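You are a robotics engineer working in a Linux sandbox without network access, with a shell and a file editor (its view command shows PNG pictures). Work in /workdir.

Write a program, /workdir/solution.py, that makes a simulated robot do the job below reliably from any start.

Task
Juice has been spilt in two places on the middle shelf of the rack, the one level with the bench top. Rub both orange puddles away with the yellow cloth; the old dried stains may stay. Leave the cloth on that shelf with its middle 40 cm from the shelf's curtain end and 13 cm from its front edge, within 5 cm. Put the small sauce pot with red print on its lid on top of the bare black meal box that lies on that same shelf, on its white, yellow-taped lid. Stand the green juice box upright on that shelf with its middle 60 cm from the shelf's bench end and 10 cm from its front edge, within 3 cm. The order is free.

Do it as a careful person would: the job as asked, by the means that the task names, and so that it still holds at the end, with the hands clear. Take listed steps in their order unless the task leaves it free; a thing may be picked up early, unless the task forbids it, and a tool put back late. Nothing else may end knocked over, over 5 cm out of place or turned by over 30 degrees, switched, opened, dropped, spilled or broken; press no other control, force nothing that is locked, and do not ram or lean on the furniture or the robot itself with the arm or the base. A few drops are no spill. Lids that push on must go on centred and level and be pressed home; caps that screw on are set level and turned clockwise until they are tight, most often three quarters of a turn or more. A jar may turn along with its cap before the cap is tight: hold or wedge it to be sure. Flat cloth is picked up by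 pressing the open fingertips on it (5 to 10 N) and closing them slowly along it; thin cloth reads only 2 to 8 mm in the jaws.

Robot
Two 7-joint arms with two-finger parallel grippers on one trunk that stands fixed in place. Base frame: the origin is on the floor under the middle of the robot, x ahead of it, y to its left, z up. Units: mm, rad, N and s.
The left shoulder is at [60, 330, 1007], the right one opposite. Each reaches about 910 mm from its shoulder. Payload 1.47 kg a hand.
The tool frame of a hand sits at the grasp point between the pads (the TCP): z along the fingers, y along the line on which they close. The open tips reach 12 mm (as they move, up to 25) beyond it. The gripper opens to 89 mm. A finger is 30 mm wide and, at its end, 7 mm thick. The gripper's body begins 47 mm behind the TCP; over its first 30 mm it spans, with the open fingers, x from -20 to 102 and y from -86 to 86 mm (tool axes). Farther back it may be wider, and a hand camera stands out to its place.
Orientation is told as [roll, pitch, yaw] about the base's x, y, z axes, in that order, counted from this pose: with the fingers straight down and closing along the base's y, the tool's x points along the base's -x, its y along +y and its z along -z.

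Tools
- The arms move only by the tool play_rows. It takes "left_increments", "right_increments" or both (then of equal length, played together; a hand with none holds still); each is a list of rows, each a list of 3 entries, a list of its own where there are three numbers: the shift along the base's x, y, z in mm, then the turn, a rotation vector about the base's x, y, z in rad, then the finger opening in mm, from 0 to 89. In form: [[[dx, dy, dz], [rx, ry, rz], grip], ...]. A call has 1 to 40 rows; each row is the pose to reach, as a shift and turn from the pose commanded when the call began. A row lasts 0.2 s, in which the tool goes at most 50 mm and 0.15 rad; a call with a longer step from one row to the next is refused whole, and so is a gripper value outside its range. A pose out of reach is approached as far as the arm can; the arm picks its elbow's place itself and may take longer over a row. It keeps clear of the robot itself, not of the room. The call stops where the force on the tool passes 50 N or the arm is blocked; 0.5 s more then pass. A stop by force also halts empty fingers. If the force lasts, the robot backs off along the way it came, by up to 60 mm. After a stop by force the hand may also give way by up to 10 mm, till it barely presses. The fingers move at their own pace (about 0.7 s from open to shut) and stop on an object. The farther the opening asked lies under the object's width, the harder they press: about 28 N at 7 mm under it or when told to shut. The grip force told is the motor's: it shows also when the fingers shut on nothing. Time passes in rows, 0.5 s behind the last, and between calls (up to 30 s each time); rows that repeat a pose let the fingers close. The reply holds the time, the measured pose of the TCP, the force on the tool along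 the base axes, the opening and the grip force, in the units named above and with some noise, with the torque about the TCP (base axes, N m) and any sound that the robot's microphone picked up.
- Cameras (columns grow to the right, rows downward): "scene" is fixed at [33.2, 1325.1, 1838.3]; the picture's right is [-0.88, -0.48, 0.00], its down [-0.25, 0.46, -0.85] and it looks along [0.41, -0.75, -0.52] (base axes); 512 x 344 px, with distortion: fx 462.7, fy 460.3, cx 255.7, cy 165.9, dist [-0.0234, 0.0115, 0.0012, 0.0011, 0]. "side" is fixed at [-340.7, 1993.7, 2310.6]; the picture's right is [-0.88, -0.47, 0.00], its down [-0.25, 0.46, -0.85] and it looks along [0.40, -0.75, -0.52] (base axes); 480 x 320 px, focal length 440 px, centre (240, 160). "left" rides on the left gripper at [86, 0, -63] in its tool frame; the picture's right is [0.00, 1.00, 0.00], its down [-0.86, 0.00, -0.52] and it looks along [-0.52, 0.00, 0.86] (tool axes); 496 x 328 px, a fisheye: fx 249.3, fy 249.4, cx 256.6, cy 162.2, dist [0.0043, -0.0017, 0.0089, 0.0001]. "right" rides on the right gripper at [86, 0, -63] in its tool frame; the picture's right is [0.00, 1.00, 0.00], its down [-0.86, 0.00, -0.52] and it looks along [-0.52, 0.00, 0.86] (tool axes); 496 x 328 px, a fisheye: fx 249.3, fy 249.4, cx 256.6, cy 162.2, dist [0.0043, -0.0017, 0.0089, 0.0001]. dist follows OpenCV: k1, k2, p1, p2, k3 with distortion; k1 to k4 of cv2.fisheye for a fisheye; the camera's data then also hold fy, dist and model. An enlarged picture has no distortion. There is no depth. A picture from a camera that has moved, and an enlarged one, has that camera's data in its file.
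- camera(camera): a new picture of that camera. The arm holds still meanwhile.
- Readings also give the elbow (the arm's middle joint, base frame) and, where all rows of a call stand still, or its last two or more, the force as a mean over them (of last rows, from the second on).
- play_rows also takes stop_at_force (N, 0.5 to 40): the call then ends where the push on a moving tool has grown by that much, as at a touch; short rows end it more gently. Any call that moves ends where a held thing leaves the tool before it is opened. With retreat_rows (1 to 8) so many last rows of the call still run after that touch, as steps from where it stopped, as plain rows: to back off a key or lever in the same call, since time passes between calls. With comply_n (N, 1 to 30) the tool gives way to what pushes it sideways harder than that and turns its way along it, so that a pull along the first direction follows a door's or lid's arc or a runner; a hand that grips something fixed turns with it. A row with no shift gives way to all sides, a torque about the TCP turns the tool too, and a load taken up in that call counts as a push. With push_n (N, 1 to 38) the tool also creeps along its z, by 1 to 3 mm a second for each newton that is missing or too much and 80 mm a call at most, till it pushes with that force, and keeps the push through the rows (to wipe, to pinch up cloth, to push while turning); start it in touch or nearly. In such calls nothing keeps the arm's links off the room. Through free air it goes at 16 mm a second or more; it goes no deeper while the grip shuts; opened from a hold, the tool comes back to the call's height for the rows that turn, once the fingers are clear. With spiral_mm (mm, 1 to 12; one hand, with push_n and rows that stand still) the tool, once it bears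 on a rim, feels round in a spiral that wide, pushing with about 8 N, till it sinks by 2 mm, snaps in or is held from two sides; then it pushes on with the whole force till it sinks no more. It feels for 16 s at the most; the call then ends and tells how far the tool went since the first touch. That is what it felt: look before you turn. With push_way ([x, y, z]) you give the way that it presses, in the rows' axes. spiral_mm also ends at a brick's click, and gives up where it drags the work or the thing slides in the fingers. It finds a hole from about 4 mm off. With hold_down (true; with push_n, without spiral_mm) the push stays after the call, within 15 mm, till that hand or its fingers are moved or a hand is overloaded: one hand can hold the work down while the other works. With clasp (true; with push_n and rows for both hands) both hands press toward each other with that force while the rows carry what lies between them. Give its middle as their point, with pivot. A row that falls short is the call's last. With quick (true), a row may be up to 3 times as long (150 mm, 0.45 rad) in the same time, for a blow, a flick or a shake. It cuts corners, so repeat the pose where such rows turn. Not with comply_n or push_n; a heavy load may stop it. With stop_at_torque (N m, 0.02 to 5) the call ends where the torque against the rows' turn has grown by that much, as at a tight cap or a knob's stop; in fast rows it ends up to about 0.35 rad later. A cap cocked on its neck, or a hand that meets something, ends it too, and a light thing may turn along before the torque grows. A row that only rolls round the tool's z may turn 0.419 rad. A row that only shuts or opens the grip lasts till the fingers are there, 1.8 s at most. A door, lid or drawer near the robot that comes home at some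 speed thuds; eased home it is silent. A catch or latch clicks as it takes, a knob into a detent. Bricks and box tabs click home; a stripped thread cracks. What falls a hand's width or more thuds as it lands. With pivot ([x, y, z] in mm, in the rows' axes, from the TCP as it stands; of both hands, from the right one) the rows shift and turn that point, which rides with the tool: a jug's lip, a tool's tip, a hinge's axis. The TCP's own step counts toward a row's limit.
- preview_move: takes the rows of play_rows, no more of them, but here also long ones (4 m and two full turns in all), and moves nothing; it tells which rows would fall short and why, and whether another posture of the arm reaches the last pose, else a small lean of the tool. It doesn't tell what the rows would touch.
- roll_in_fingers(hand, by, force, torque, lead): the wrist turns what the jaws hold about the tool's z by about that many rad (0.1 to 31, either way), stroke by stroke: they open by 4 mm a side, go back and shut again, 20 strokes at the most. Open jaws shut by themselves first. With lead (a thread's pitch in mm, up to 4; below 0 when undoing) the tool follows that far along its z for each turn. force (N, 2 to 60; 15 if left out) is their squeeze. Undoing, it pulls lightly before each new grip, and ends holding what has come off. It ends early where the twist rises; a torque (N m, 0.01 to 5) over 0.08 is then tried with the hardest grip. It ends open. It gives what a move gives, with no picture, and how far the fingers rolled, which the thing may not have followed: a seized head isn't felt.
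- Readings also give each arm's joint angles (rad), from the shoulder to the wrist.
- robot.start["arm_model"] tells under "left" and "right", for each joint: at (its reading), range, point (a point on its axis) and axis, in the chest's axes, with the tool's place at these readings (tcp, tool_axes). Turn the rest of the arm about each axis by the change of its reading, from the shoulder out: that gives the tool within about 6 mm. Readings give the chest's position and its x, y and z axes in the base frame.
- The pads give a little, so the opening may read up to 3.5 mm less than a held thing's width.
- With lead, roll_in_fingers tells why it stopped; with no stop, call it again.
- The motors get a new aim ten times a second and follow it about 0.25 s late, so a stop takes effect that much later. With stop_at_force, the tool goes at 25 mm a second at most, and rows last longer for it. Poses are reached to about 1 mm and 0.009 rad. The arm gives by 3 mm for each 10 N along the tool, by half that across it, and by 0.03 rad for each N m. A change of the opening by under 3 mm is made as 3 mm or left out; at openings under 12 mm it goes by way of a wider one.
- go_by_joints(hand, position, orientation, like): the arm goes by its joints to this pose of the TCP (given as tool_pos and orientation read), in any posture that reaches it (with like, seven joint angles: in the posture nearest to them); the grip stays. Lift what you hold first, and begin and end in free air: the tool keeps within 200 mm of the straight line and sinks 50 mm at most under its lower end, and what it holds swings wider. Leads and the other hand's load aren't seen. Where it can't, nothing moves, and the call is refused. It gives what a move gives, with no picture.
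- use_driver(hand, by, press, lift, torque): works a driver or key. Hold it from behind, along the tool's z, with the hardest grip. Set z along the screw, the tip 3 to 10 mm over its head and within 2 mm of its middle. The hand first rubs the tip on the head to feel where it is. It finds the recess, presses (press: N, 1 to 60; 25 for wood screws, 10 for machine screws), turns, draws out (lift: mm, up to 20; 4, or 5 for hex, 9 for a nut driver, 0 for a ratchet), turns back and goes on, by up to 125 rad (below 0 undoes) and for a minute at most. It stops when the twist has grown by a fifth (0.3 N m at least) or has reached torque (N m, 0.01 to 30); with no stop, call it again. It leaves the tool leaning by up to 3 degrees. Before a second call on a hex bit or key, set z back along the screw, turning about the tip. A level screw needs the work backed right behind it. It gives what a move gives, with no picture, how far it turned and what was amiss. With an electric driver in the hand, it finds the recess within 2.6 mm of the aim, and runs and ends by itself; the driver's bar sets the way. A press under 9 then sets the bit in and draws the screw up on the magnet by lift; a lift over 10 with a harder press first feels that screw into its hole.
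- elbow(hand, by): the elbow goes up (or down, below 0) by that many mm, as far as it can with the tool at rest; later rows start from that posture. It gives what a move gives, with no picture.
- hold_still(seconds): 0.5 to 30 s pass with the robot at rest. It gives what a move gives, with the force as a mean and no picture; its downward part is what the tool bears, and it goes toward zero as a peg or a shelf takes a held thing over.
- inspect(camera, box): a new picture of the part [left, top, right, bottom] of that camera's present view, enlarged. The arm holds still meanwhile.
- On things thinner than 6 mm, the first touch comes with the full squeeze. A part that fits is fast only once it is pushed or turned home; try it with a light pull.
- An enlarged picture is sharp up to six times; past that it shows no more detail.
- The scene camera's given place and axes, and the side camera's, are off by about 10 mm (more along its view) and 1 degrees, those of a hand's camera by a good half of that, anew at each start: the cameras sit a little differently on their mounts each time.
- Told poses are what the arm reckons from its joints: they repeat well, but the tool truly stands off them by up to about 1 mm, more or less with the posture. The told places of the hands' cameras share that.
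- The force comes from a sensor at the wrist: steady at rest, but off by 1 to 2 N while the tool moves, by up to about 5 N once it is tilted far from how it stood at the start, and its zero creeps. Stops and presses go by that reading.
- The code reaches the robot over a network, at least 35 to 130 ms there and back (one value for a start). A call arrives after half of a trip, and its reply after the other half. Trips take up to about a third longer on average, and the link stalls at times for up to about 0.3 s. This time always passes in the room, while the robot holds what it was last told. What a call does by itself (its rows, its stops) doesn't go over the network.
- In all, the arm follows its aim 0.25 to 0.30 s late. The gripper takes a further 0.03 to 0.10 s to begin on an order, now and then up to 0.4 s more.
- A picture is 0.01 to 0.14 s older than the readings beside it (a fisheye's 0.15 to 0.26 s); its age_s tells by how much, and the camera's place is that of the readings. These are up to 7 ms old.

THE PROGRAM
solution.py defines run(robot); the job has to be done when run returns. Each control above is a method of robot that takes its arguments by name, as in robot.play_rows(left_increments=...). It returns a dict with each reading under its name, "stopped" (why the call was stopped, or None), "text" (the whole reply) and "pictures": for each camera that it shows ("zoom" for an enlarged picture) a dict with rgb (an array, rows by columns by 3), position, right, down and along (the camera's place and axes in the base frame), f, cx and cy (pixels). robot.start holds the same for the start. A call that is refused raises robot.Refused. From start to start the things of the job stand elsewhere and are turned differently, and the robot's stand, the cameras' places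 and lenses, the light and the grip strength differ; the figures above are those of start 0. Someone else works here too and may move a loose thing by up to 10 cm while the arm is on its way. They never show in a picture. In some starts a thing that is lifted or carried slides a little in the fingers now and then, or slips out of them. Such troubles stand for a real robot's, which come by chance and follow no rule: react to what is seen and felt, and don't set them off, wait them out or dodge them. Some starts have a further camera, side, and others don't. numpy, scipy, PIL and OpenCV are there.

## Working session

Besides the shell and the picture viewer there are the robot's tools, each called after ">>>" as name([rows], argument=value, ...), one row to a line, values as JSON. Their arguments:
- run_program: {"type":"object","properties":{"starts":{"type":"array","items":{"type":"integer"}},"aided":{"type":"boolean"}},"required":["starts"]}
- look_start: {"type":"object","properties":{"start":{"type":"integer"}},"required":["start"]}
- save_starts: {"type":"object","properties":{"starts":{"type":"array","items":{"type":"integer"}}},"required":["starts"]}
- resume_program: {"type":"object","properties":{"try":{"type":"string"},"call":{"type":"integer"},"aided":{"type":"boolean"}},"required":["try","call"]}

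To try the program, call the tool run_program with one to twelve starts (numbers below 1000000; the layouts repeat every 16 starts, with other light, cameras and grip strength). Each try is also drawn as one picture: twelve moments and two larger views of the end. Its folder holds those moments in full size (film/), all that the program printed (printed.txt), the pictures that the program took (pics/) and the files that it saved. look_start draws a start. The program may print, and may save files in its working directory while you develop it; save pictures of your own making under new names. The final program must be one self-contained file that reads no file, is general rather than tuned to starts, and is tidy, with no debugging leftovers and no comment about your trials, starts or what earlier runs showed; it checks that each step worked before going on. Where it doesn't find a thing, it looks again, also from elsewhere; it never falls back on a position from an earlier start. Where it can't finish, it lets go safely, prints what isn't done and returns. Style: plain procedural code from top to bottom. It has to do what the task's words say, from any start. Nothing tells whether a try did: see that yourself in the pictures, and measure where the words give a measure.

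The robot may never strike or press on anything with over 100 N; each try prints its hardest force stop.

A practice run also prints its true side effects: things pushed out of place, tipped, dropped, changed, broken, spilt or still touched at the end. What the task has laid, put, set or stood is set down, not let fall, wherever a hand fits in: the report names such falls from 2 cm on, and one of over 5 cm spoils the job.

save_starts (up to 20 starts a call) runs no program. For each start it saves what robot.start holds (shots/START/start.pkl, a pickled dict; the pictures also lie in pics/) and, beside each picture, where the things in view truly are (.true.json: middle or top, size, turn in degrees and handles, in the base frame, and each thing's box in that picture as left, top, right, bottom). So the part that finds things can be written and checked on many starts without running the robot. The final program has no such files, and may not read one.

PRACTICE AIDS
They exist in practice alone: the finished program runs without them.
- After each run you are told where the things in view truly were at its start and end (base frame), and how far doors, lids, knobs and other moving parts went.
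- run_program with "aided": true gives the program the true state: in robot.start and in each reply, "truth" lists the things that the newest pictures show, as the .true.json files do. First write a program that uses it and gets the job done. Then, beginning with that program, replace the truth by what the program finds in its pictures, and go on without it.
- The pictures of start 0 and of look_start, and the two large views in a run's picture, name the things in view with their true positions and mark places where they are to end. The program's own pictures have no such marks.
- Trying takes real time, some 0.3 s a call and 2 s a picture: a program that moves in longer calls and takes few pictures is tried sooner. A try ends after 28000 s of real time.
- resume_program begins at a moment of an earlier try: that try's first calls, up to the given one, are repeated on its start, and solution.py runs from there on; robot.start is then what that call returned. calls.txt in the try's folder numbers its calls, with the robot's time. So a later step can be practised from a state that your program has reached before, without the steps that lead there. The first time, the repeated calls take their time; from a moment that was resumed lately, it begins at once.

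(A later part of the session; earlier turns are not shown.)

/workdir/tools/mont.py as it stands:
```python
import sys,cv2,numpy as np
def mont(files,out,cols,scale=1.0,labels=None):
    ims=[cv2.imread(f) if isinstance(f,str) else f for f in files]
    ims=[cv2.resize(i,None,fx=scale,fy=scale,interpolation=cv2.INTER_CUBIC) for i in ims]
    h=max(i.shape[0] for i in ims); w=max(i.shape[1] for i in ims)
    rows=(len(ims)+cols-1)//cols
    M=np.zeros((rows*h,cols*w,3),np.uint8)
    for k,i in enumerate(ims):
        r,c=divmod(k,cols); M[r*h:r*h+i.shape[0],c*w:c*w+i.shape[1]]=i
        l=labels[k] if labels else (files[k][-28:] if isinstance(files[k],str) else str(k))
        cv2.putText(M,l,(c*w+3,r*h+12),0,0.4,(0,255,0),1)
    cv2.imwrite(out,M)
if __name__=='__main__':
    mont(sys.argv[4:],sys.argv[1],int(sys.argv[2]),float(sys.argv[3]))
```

View /workdir/v/left.png

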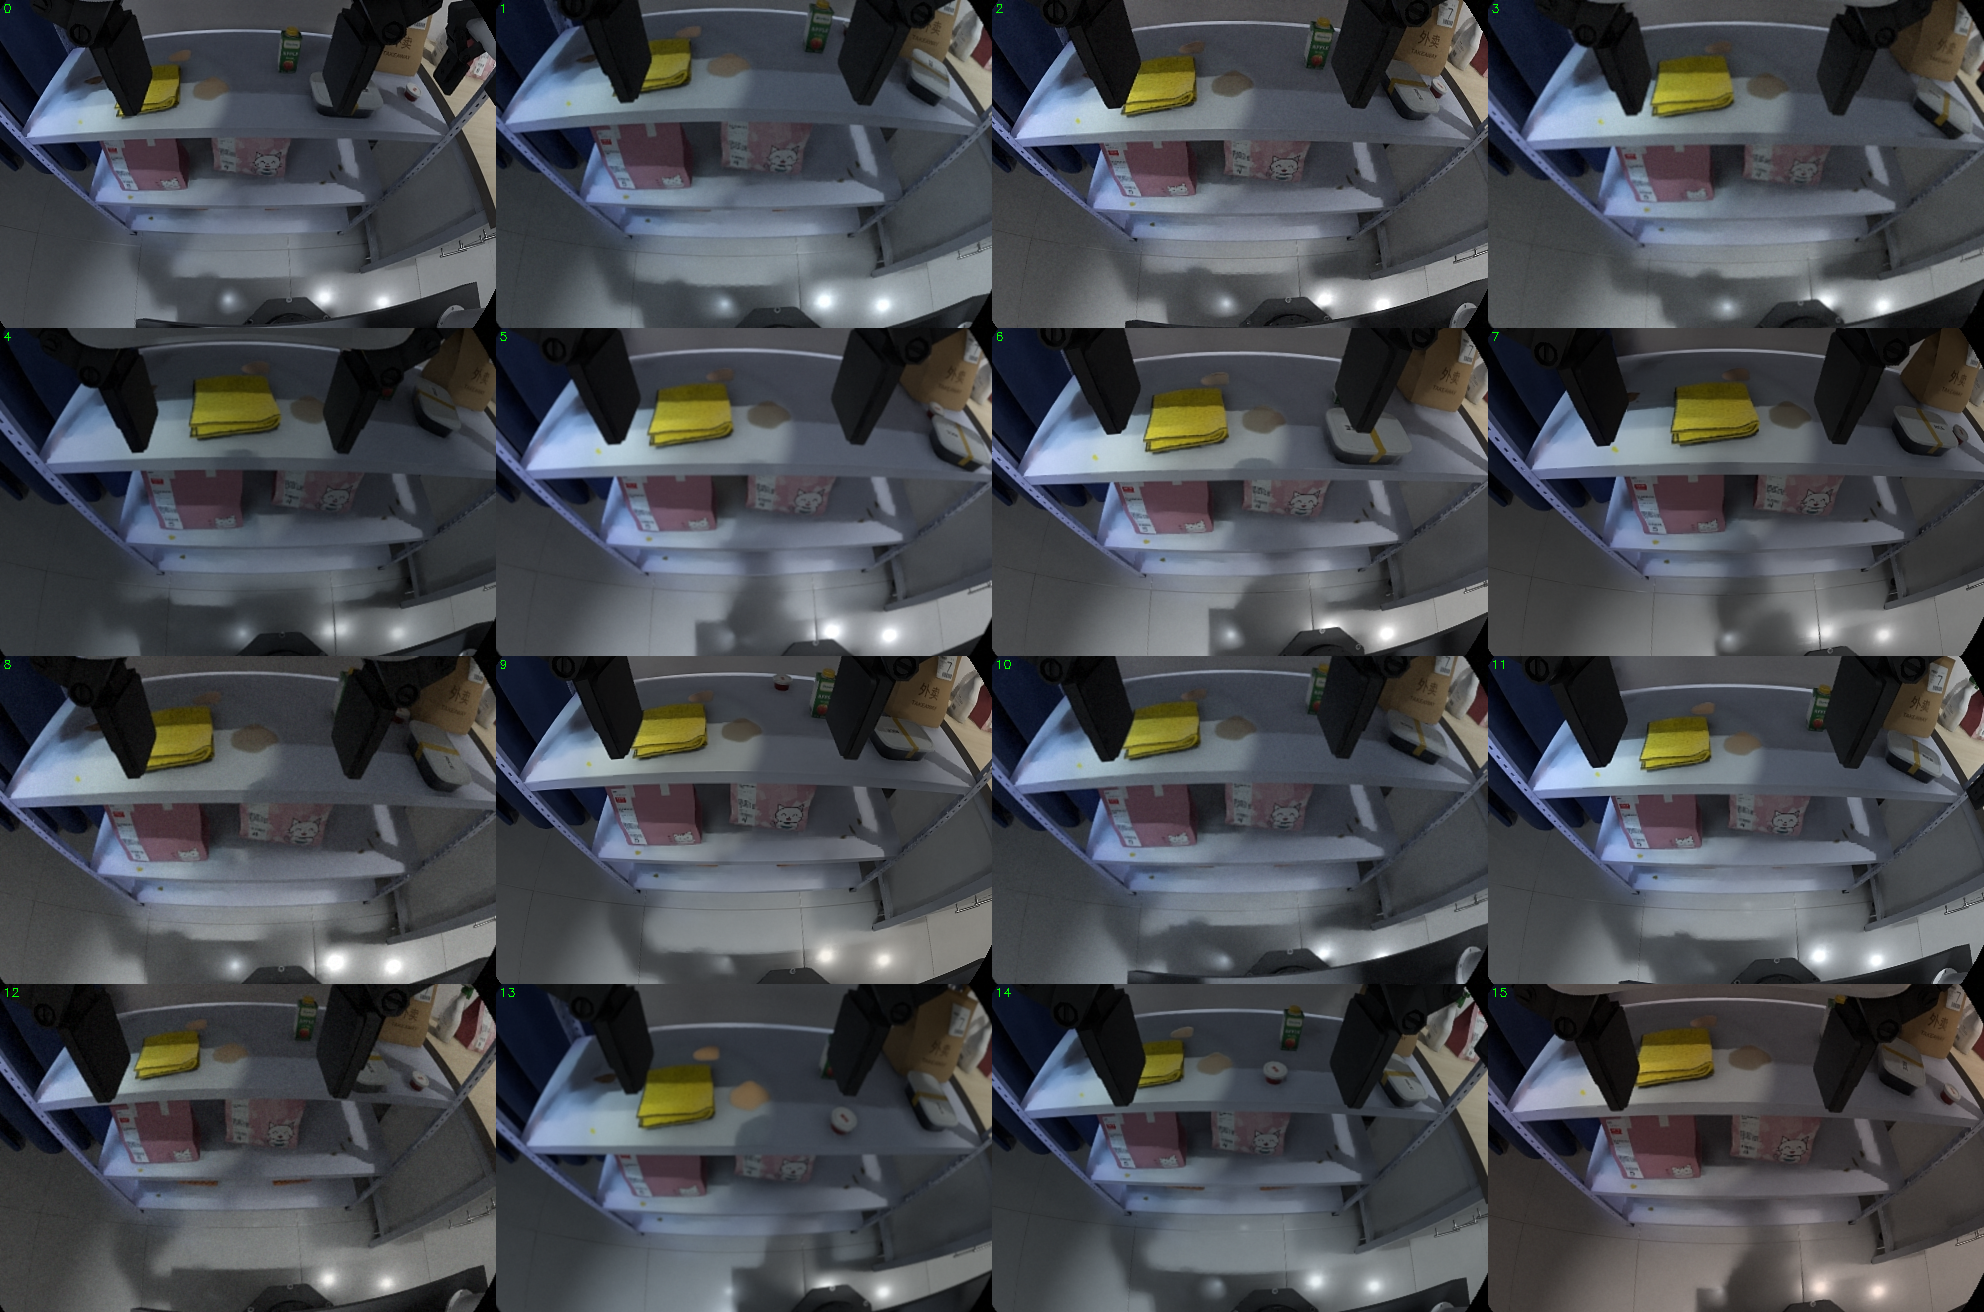

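View /workdir/v/scene.png

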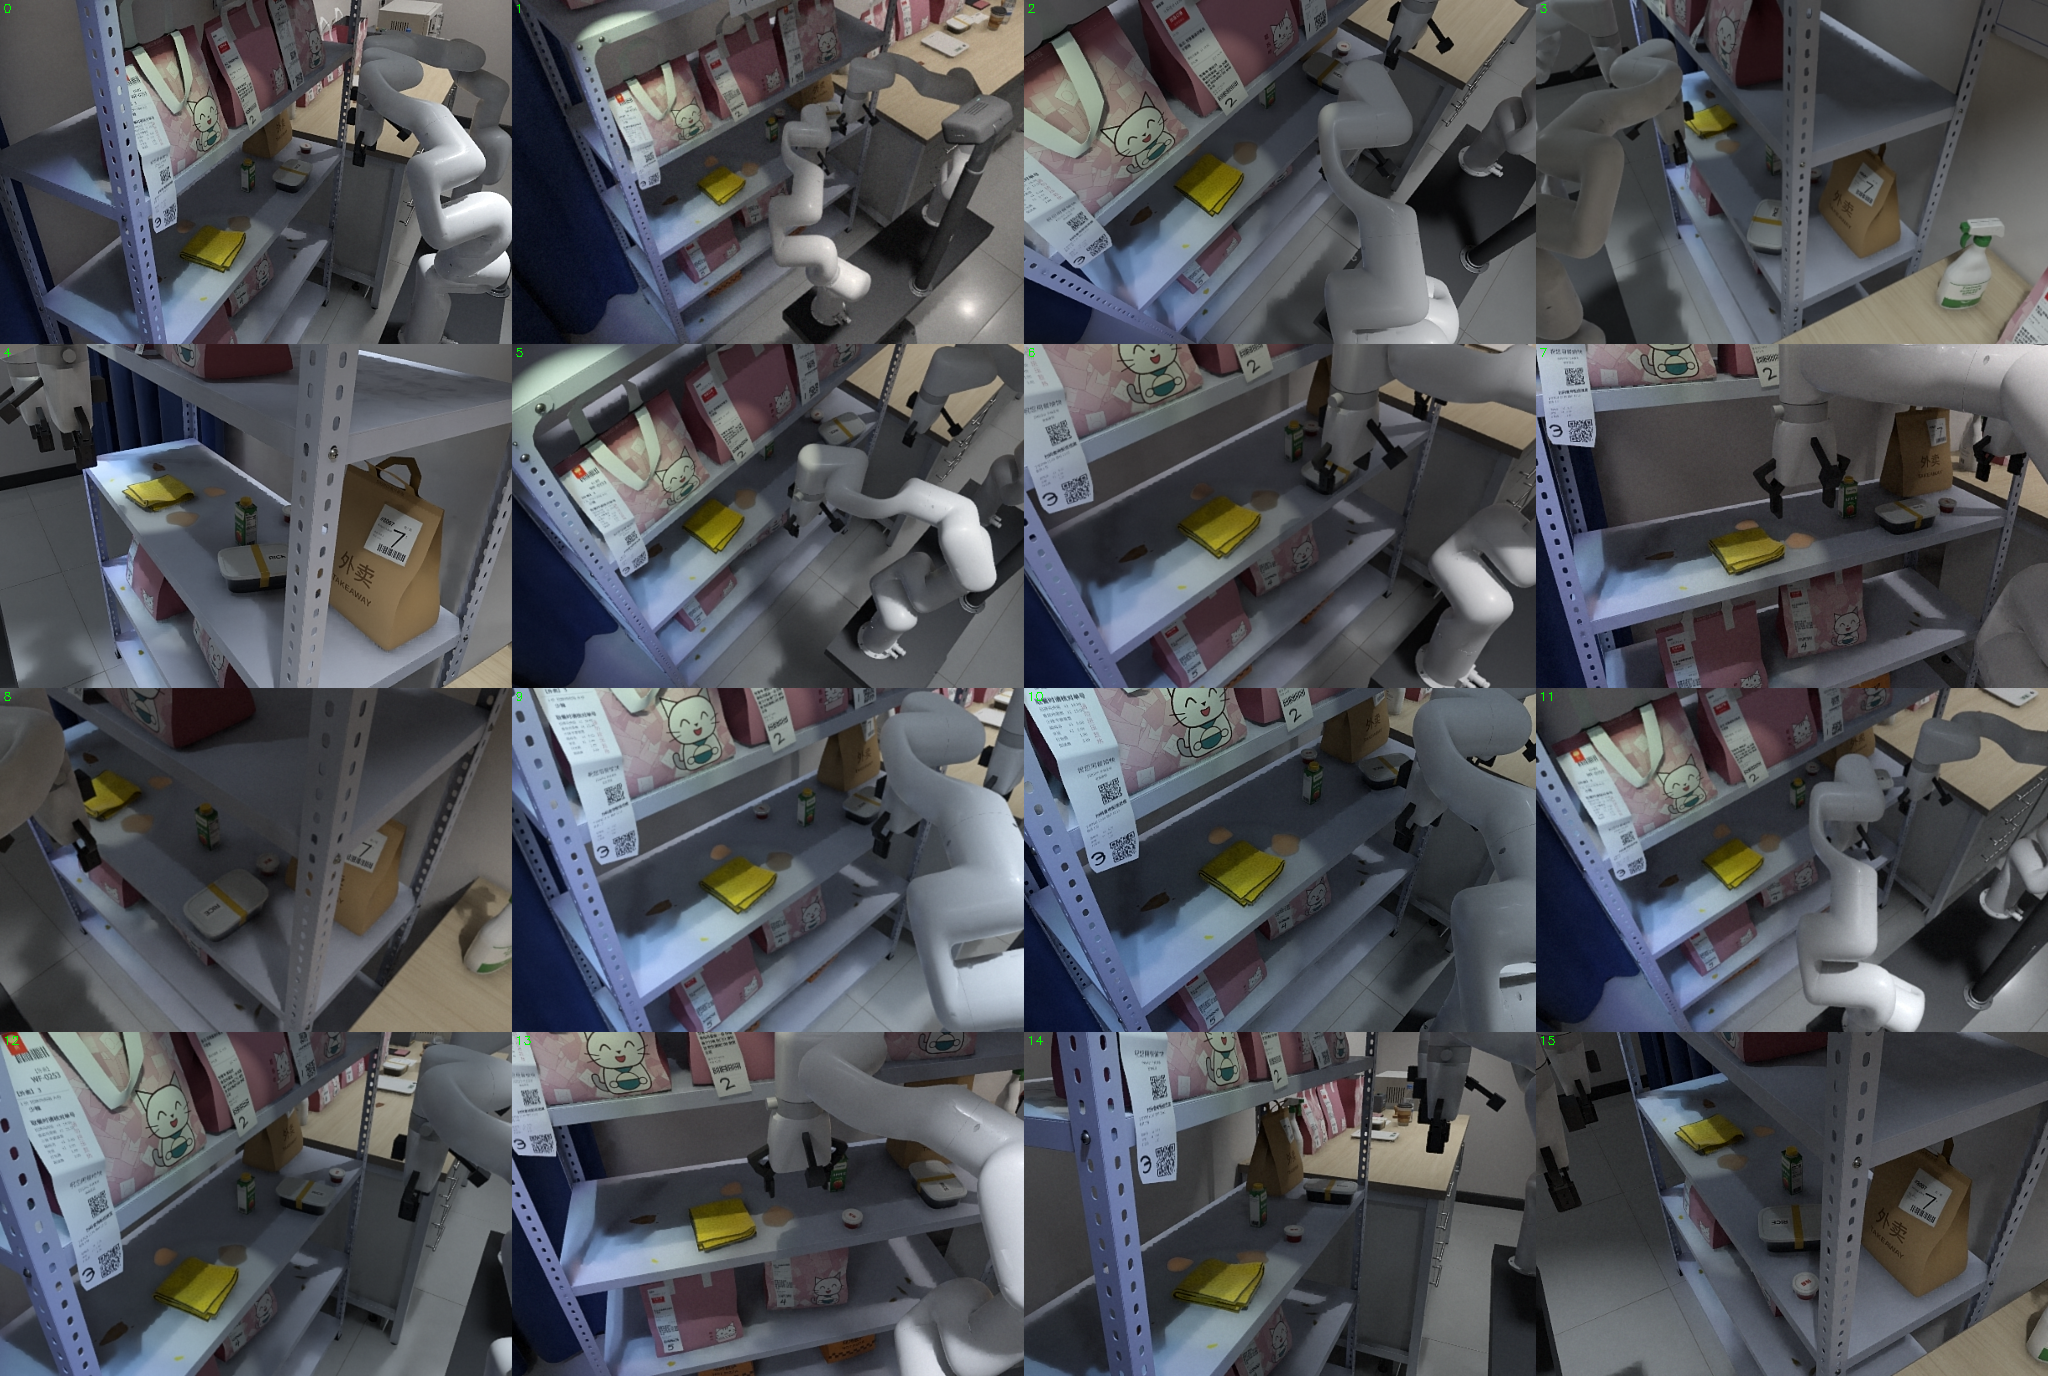

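```bash
cd /workdir; cat > solution.py <<'E'
import numpy as np, pickle, time, os
from scipy.spatial.transform import Rotation as Rot
R0=np.diag([-1.,1,-1])
def Rof(o): return Rot.from_euler('xyz',o).as_matrix()@R0
def ori(R): return Rot.from_matrix(R@R0).as_euler('xyz').tolist()
def toolR(yaw,pitch,flip=True):
    return Rot.from_euler('z',yaw).as_matrix()@Rot.from_euler('y',-pitch).as_matrix()@Rot.from_euler('z',np.pi if flip else 0).as_matrix()@R0
def run(robot):
    print(os.getcwd(), os.listdir('.'))
    print([a for a in dir(robot) if not a.startswith('_')])
    log=[]
    t=time.time()
    r=robot.play_rows(left_increments=[[[0,0,-5],[0,0,0],89]])
    print(time.time()-t, r['text'], list(r), list(r['pictures']))
    t=time.time()
    r=robot.preview_move(left_increments=[[[200,0,-200],[0,-0.5,0],89],[[800,0,-200],[0,-0.5,0],89]])
    print(time.time()-t, r)
    for hand,y,yaw in (('left',330,0.0),('right',-150,0.2)):
        t=time.time()
        r=robot.go_by_joints(hand=hand,position=[430,y,1130],orientation=ori(toolR(yaw,1.3)))
        print(time.time()-t, r['text'])
        t=time.time()
        r=robot.camera(camera=hand); log.append(r)
        print(time.time()-t, r['text'])
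        r=robot.inspect(camera=hand,box=[150,60,350,200]); log.append(r)
        print(r['text'], {k:(v if k!='rgb' else v.shape) for k,v in r['pictures']['zoom'].items()})
    for c in ('scene','side'):
        r=robot.camera(camera=c); log.append(r)
    r=robot.inspect(camera='scene',box=[300,0,512,200]); log.append(r)
    r=robot.inspect(camera='side',box=[220,40,420,260]); log.append(r)
    pickle.dump(log,open('log.pkl','wb'))
E
```

```text
(no output)
```

>>> run_program(starts=[0])

```text
start 0: the program ran to its end; ended at 8 s after 12 calls; force stops 0; side effects: none; picture: runs/002_start0/film.png
truly, at the start (base frame, mm): cleaning cloth middle [670.0, 449.0, 921.0], its own corners [[591.0, 517.0, 912.0], [588.0, 503.0, 918.0], [581.0, 504.0, 923.0], [600.0, 517.0, 930.0]], 29% lying open; middle rack shelf top [759.0, 250.0, 909.0], turned -90.0 degrees; chilli sauce pot middle [683.0, -247.0, 925.0], turned 129.0 degrees; taped box of rice middle [630.0, -10.0, 934.0], turned -90.0 degrees; juice box middle [750.0, 110.0, 968.0], turned -90.0 degrees; bag of order one middle [645.0, 42.0, 1481.0]; order slip middle [599.0, 144.0, 1479.0], its own corners [[554.0, 189.0, 1351.0], [546.0, 127.0, 1358.0], [641.0, 106.0, 1605.0], [648.0, 162.0, 1593.0]], 44% lying open; order slip middle [579.0, 428.0, 1456.0], its own corners [[550.0, 436.0, 1334.0], [550.0, 374.0, 1339.0], [626.0, 414.0, 1577.0], [625.0, 473.0, 1572.0]], 37% lying open; bag of order two middle [635.0, 352.0, 1474.0]; lid middle [750.0, 110.0, 1025.0], turned -90.0 degrees
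truly, at the end (base frame, mm): cleaning cloth middle [670.0, 449.0, 921.0], its own corners [[591.0, 517.0, 912.0], [588.0, 503.0, 918.0], [581.0, 504.0, 923.0], [600.0, 517.0, 930.0]], 29% lying open; middle rack shelf top [759.0, 250.0, 909.0], turned -90.0 degrees; chilli sauce pot middle [683.0, -247.0, 925.0], turned 129.0 degrees; taped box of rice middle [630.0, -10.0, 934.0], turned -90.0 degrees; juice box middle [750.0, 110.0, 968.0], turned -90.0 degrees; order slip middle [579.0, 428.0, 1456.0], its own corners [[550.0, 436.0, 1334.0], [550.0, 374.0, 1339.0], [626.0, 414.0, 1577.0], [625.0, 473.0, 1572.0]], 37% lying open; bag of order two middle [635.0, 352.0, 1474.0]; order label middle [813.0, -252.0, 1106.0], its own corners [[790.0, -214.0, 1069.0], [807.0, -290.0, 1069.0], [831.0, -290.0, 1144.0], [828.0, -212.0, 1144.0]], 59% lying open; lid middle [750.0, 110.0, 1025.0], turned -90.0 degrees; order slip middle [599.0, 144.0, 1479.0], its own corners [[554.0, 189.0, 1351.0], [546.0, 127.0, 1358.0], [641.0, 106.0, 1605.0], [648.0, 162.0, 1593.0]], 44% lying open; bag of order seven middle [842.0, -210.0, 1052.0]; bag of order one middle [645.0, 42.0, 1481.0]
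68499756 {'stopped': None, 'text': 'left hand would fall short: row 2 (row 2: joint 7 at its end (1 is at the shoulder); short by 262.0 mm and 0.0 rad; no clear posture reaches the last pose from here)', 'left hand would fall short': 'row 2 (row 2: joint 7 at its end (1 is at the shoulder); short by 262.0 mm and 0.0 rad; no clear posture reaches the last pose from here)', 'pictures': {}}
5.822175741195679 time: 4.1
left_tool_pos: [430.0, 330.3, 1129.3]
left_orientation: [-0.002, 1.301, 3.138]
left_wrist_force: [0.9, -1.3, -0.2]
left_moment: [0.07, 0.0, 0.2]
left_width: 88.7
left_grasp_force: 0.1
left_joint angles: [0.07, -1.04, 0.185, 3.019, 0.759, -0.164, -0.555]
left_elbow: [-166.9, 336.0, 1200.0]
right_tool_pos: [390.8, -20.7, 1195.1]
right_orientation: [0.0, 0.0, 0.0]
right_wrist_force: [-0.1, 0.1, -0.3]
right_moment: [-0.01, 0.0, 0.0]
right_width: 88.7
right_grasp_force: 0.0
right_joint angles: [0.672, 0.012, 0.08, 1.365, -0.002, 1.766, -2.389]
right_elbow: [101.0, -292.0, 1299.1]
chest position: [-0.1, -0.1, 1007.0]
chest axes: [[1.0, 0.0001, 0.0], [-0.0001, 1.0, 0.0], [0.0, 0.0, 1.0]]
1.1070916652679443 taken
2.20 times; it has an f, cx and cy of its own {'position': array([ 392.6,  329.2, 1229.6]), 'right': array([-1.5e-03, -1.0e+00, -5.0e-04]), 'down': array([-0.7283,  0.0015, -0.6854]), 'along': array([ 6.854e-01, -7.000e-04, -7.283e-01]), 'f': 549.5, 'cx': 266.0, 'cy': 330.7, 'age_s': 0.196, 'rgb': (496, 496, 3)}
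5.1833038330078125 time: 7.1
left_tool_pos: [430.2, 329.9, 1129.6]
left_orientation: [-0.007, 1.3, 3.134]
left_wrist_force: [0.6, -1.2, -0.6]
left_moment: [0.06, -0.06, 0.18]
left_width: 88.7
left_grasp_force: 0.1
left_joint angles: [0.07, -1.04, 0.187, 3.018, 0.759, -0.164, -0.555]
left_elbow: [-166.9, 336.0, 1200.0]
right_tool_pos: [429.9, -150.5, 1130.1]
right_orientation: [-0.003, 1.3, -2.945]
right_wrist_force: [-0.7, -1.5, -0.4]
right_moment: [0.04, -0.13, 0.22]
right_width: 88.7
right_grasp_force: 0.1
right_joint angles: [-0.255, -1.086, 0.93, 2.707, 1.768, 0.122, -0.983]
right_elbow: [-166.0, -228.0, 1171.9]
chest position: [-0.1, -0.1, 1007.0]
chest axes: [[1.0, 0.0, 0.0], [0.0, 1.0, 0.0], [0.0, 0.0, 1.0]]
1.6605103015899658 taken
2.20 times; it has an f, cx and cy of its own {'position': array([ 392.6, -157.4, 1230.7]), 'right': array([ 0.1964, -0.9805, -0.0011]), 'down': array([-0.7129, -0.142 , -0.6868]), 'along': array([ 0.6733,  0.1356, -0.7269]), 'f': 549.5, 'cx': 266.0, 'cy': 330.7, 'age_s': 0.223, 'rgb': (496, 496, 3)}
```

```bash
cd /workdir; ls -R runs | head -60; head -c 3000 runs/002_start0/printed.txt; cat runs/002_start0/calls.txt
```

```text
runs:
002_start0

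runs/002_start0:
calls.txt
film
film.png
log.pkl
pics
printed.txt
solution.py

runs/002_start0/film:
00_0s.png
01_0s.png
02_7s.png
03_7s.png
04_7s.png
05_7s.png
06_7s.png
07_7s.png
08_7s.png
09_7s.png
10_8s.png
11_8s.png

runs/002_start0/pics:
000_left.json
000_left.png
000_right.json
000_right.png
000_scene.json
000_scene.png
000_side.json
000_side.png
004_left.json
004_left.png
005_zoom.json
005_zoom.png
008_right.json
008_right.png
009_zoom.json
009_zoom.png
010_scene.json
010_scene.png
011_side.json
011_side.png
012_zoom.json
012_zoom.png
013_zoom.json
013_zoom.png
/workdir/runs/002_start0 ['.link', 'solution.py', 'printed.txt', 'pics']
['Refused', 'start']
1.313952922821045 time: 0.8
left_tool_pos: [316.2, 232.0, 1230.0]
left_orientation: [0.0, 0.0, 0.002]
left_wrist_force: [-0.1, 0.3, 0.1]
left_moment: [-0.03, -0.02, -0.01]
left_width: 88.7
left_grasp_force: 0.0
left_joint angles: [1.126, -0.597, -0.401, 1.728, -0.241, 1.962, -2.445]
left_elbow: [25.0, 450.9, 1276.9]
right_tool_pos: [390.8, -20.9, 1195.2]
right_orientation: [0.0, 0.0, -0.002]
right_wrist_force: [0.0, -0.1, 0.0]
right_moment: [0.01, 0.0, 0.0]
right_width: 88.7
right_grasp_force: 0.1
right_joint angles: [0.672, 0.01, 0.08, 1.365, 0.0, 1.766, -2.389]
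right_elbow: [101.0, -292.0, 1299.1]
left joints allow a turn about the tool's z of: [1.745, -6.283]
chest position: [-0.1, -0.1, 1007.0]
chest axes: [[1.0, 0.0, 0.0], [0.0, 1.0, 0.0], [0.0, 0.0, 1.0]] ['stopped', 'text', 'time', 'left_tool_pos', 'left_orientation', 'left_wrist_force', 'left_moment', 'left_width', 'left_grasp_force', 'left_joint angles', 'left_elbow', 'right_tool_pos', 'right_orientation', 'right_wrist_force', 'right_moment', 'right_width', 'right_grasp_force', 'right_joint angles', 'right_elbow', "left joints allow a turn about the tool's z of", 'chest position', 'chest axes', 'pictures'] []
0.9165475368499756 {'stopped': None, 'text': 'left hand would fall short: row 2 (row 2: joint 7 at its end (1 is at the shoulder); short by 262.0 mm and 0.0 rad; no clear posture reaches the last pose from here)', 'left hand would fall short': 'row 2 (row 2: joint 7 at its end (1 is at the shoulder); short by 262.0 mm and 0.0 rad; no clear posture reaches the last pose from here)', 'pictures': {}}
5.822175741195679 time: 4.1
left_tool_pos: [430.0, 330.3, 1129.3]
left_orientation: [-0.002, 1.301, 3.138]
left_wrist_force: [0.9, -1.3, -0.2]
left_moment: [0.07, 0.0, 0.2]
left_width: 88.7
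left_grasp_force: 0.1
left_joint angles: [0.07, -1.04, 0.185, 3.019, 0.759, -0.164, -0.555]
left_elbow: [-166.9, 336.0, 1200.0]
right_tool_pos: [390.8, -20.7, 1195.1]
right_orientation: [0.0, 0.0, 0.0]
right_wrist_force: [-0.1, 0.1, -0.3]
right_moment: [-0.01, 0.0, 0.0]
right_width: 88.7
right_grasp_force: 0.0
right_joint angles: [0.672, 0.012, 0.08, 1.365, -0.002, 1.766, -2.389]
right_elbow: [101.0, -292.0, 1299.1]
chest position: [-0.1, -0.1, 1007.0]
chest axes: [[1.0, 0.0001, 0.0], [-0.0001, 1.0, 0.0], [0.0, 0.0, 1.0]]
1.1070916652679443 taken
2.20 times; it has an f, cx and cy of its own {'position': array([ 392.6,  329.2, 1229.6]), 'right': array([-1.5e-03, -1.0e+00, -5.0e-04]), 'down': array([-0.7283,  0.0015, -0.6854]), 'along': array([ 6.854e-01, -7.000e-04, -7.283e-01]), 'f': 549.5, 'cx': 266.0, 'cy': 330.7, 'age_s': 0.196, 'rgb': (496, 496, 3)}
5.1833038330078125 time: 7.1
left_tool_pos: [430.2, 329.9, 1129.6]
left_orientation: [-0.007, 1.3, 3.134]
left_wrist_force: [0.6, -1.2, -0.6]
left_moment: [0.06, -0.06, 0.18]
left_width: 88.7
left_grasp_force: 0.1
left_joint angles: [0.07, -1.04, 0.187, 3.018, 1 0.8 s play_rows
2 0.9 s preview_move
3 4.1 s go_by_joints
4 4.1 s camera
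5 4.3 s inspect
6 7.1 s go_by_joints
7 7.2 s camera
8 7.2 s inspect
9 7.3 s camera
10 7.4 s camera
11 7.5 s inspect
12 7.6 s inspect
```

View /workdir/runs/002_start0/film.png

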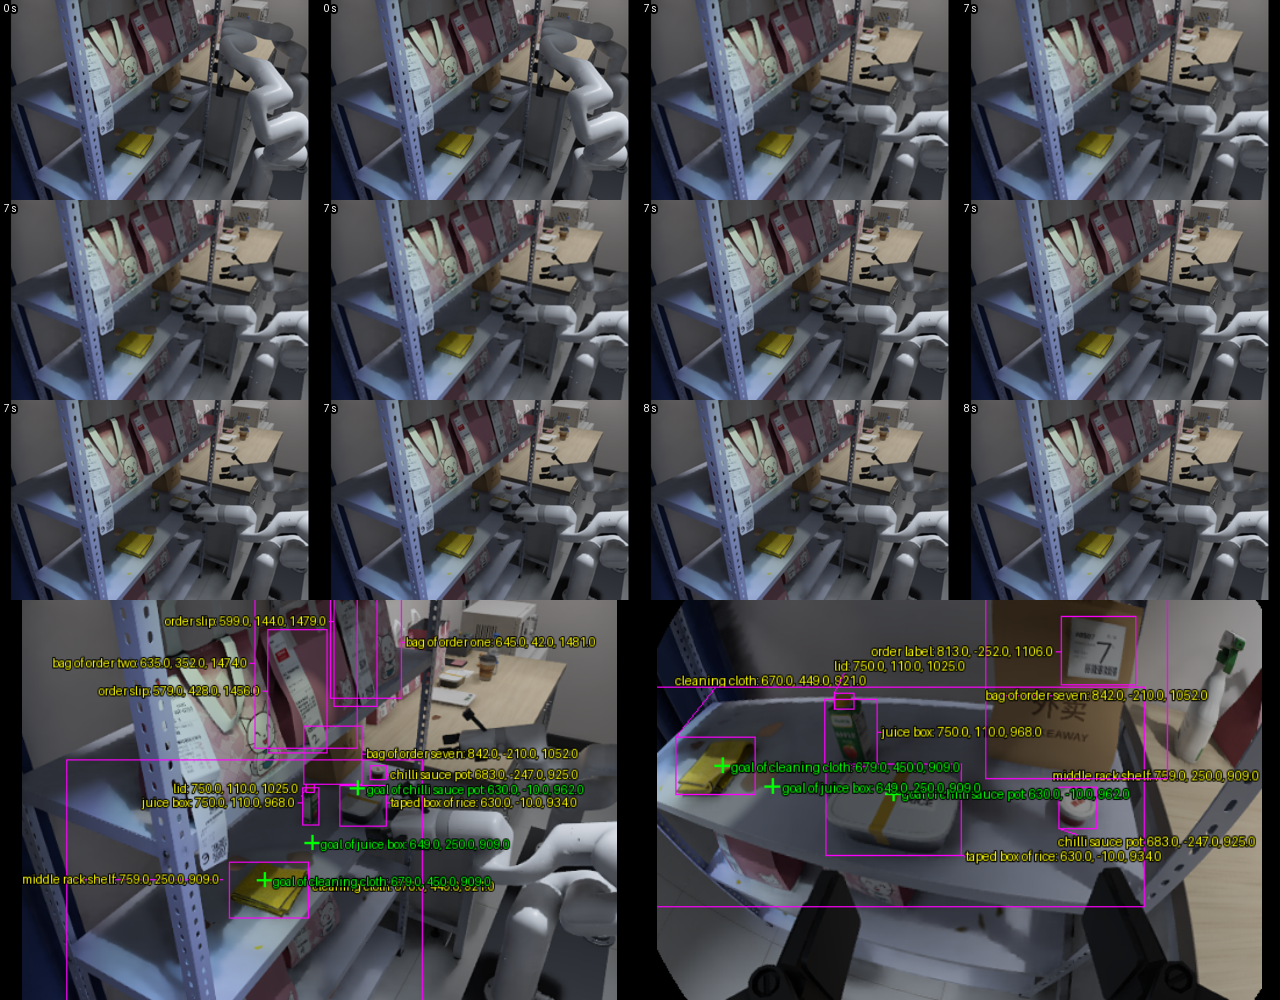

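```bash
cd /workdir; R=runs/002_start0/pics; python3 tools/mont.py v/a.png 3 1.3 $R/004_left.png $R/008_right.png $R/005_zoom.png $R/009_zoom.png $R/012_zoom.png $R/013_zoom.png
```

```text
(no output)
```

View /workdir/v/a.png

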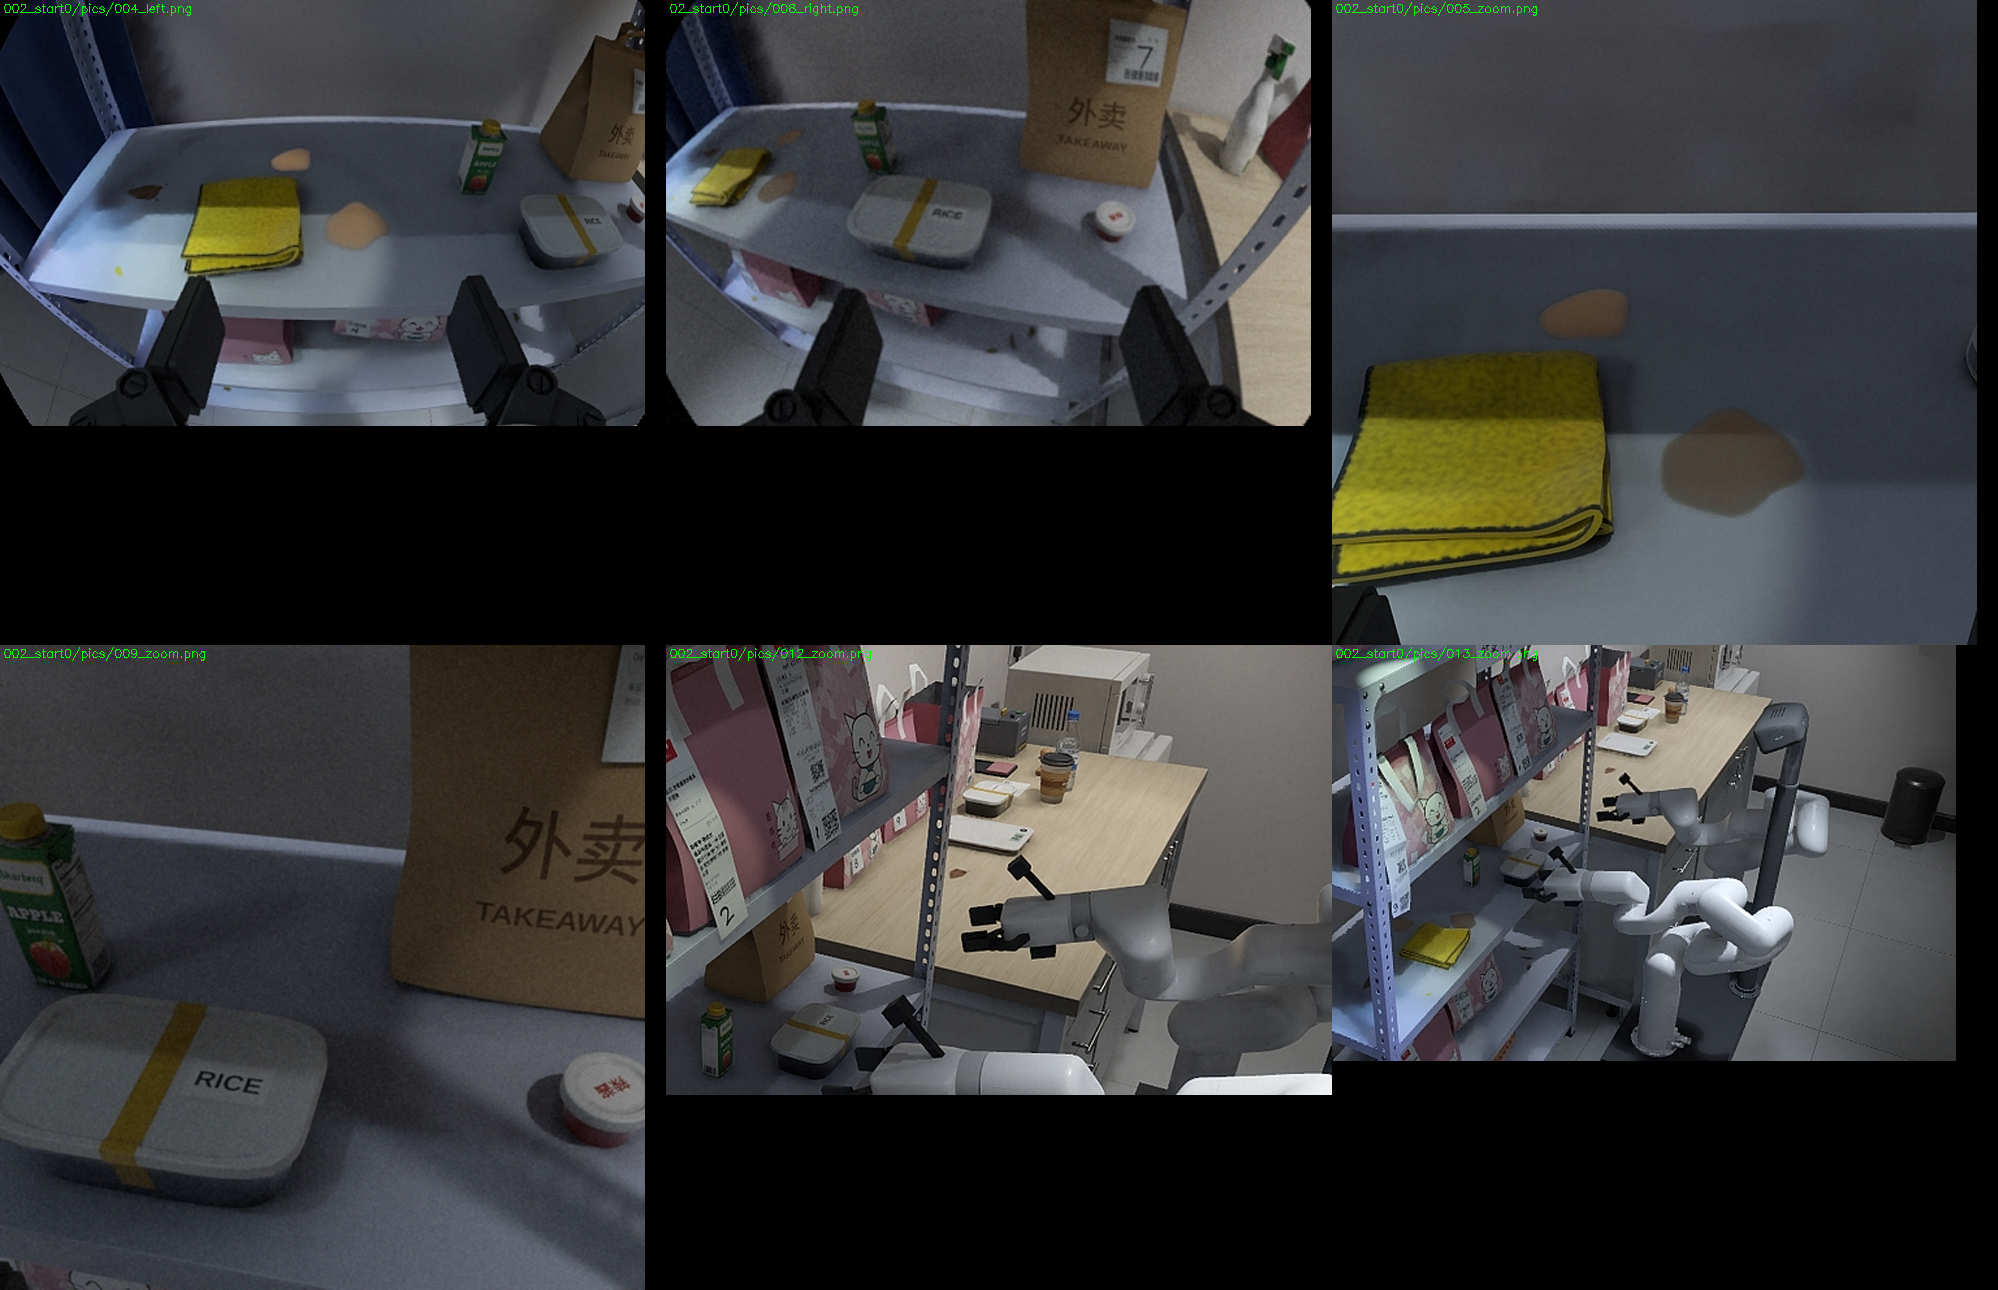

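```bash
cd /workdir; cat > tools/cam.py <<'E'
import numpy as np, cv2, json, pickle
def load(png):
    p=json.load(open(png[:-4]+'.json')); p['rgb']=cv2.imread(png)[:,:,::-1].copy()
    for k in ('position','right','down','along','dist'):
        if k in p: p[k]=np.array(p[k],float)
    return p
def axes(p): return np.array([p['right'],p['down'],p['along']],float)
def project(p,X):
    X=np.asarray(X,float); c=(X-p['position'])@axes(p).T
    fx=p['f']; fy=p.get('fy',fx)
    if p.get('model')=='fisheye':
        r=np.hypot(c[...,0],c[...,1])+1e-9; t=np.arctan2(r,c[...,2]); k=p['dist']; t2=t*t
        s=t*(1+t2*(k[0]+t2*(k[1]+t2*(k[2]+t2*k[3]))))/r
        x,y=c[...,0]*s,c[...,1]*s
    else:
        z=np.maximum(c[...,2],1e-3); x,y=c[...,0]/z,c[...,1]/z
        if 'dist' in p:
            k1,k2,p1,p2,k3=p['dist']; r2=x*x+y*y; s=1+r2*(k1+r2*(k2+r2*k3))
            x,y=x*s+2*p1*x*y+p2*(r2+2*x*x),y*s+p1*(r2+2*y*y)+2*p2*x*y
    return np.stack([p['cx']+fx*x,p['cy']+fy*y],-1)
def rays(p,uv):
    uv=np.asarray(uv,float); x=(uv[...,0]-p['cx'])/p['f']; y=(uv[...,1]-p['cy'])/p.get('fy',p['f'])
    if p.get('model')=='fisheye':
        d=np.hypot(x,y)+1e-9; t=d.copy(); k=p['dist']
        for _ in range(12):
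            t2=t*t; t=d/(1+t2*(k[0]+t2*(k[1]+t2*(k[2]+t2*k[3]))))
        c=np.stack([x/d*np.sin(t),y/d*np.sin(t),np.cos(t)],-1)
    else:
        if 'dist' in p:
            k1,k2,p1,p2,k3=p['dist']; x0,y0=x,y
            for _ in range(10):
                r2=x*x+y*y; s=1+r2*(k1+r2*(k2+r2*k3))
                x,y=(x0-2*p1*x*y-p2*(r2+2*x*x))/s,(y0-p1*(r2+2*y*y)-2*p2*x*y)/s
        c=np.stack([x,y,np.ones_like(x)],-1); c/=np.linalg.norm(c,axis=-1,keepdims=True)
    return c@axes(p)
def hit(p,uv,val,ax=2):
    d=rays(p,uv); return p['position']+d*((val-p['position'][ax])/d[...,ax])[...,None]
def ortho(p,xr,yr,z,mm=2.0):
    xs=np.arange(xr[1],xr[0],-mm); ys=np.arange(yr[1],yr[0],-mm)
    X=np.stack(np.broadcast_arrays(xs[:,None],ys[None,:],z),-1)
    uv=project(p,X).astype(np.float32)
    return cv2.remap(p['rgb'],uv[...,0],uv[...,1],cv2.INTER_LINEAR)
def line(im,p,a,b,col,s=1):
    uv=project(p,np.linspace(a,b,40))
    ok=((np.linspace(a,b,40)-p['position'])@p['along'])>5
    if ok.sum()>1: cv2.polylines(im,[np.int32(((uv[ok]+.5)*s-.5).clip(-5000,5000)*16)],False,col,1,cv2.LINE_AA,4)
def big(p,s,gain=1.0): return cv2.convertScaleAbs(cv2.resize(p['rgb'][:,:,::-1],None,fx=s,fy=s,interpolation=cv2.INTER_CUBIC),alpha=gain)
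E
python3 - <<'E'
import sys; sys.path.insert(0,'tools')
from cam import *; from mont import mont
ims=[]
for s,c,(cx,cy) in ((7,'scene',(809,300)),(4,'scene',(709,0)),(14,'scene',(809,200)),(13,'scene',(709,400))):
    p=load(f'shots/{s}/pics/000_{c}.png'); im=big(p,2,1.5)
    for z,col in ((909,(0,255,0)),(1354,(0,0,255)),(1314,(255,0,255))):
        P=np.array([[cx-210,cy-600,z],[cx+210,cy-600,z],[cx+210,cy+600,z],[cx-210,cy+600,z]],float)
        for i in range(4): line(im,p,P[i],P[(i+1)%4],col,2)
    ims.append(im)
mont(ims,'v/a.png',2)
E
```

```text
(no output)
```

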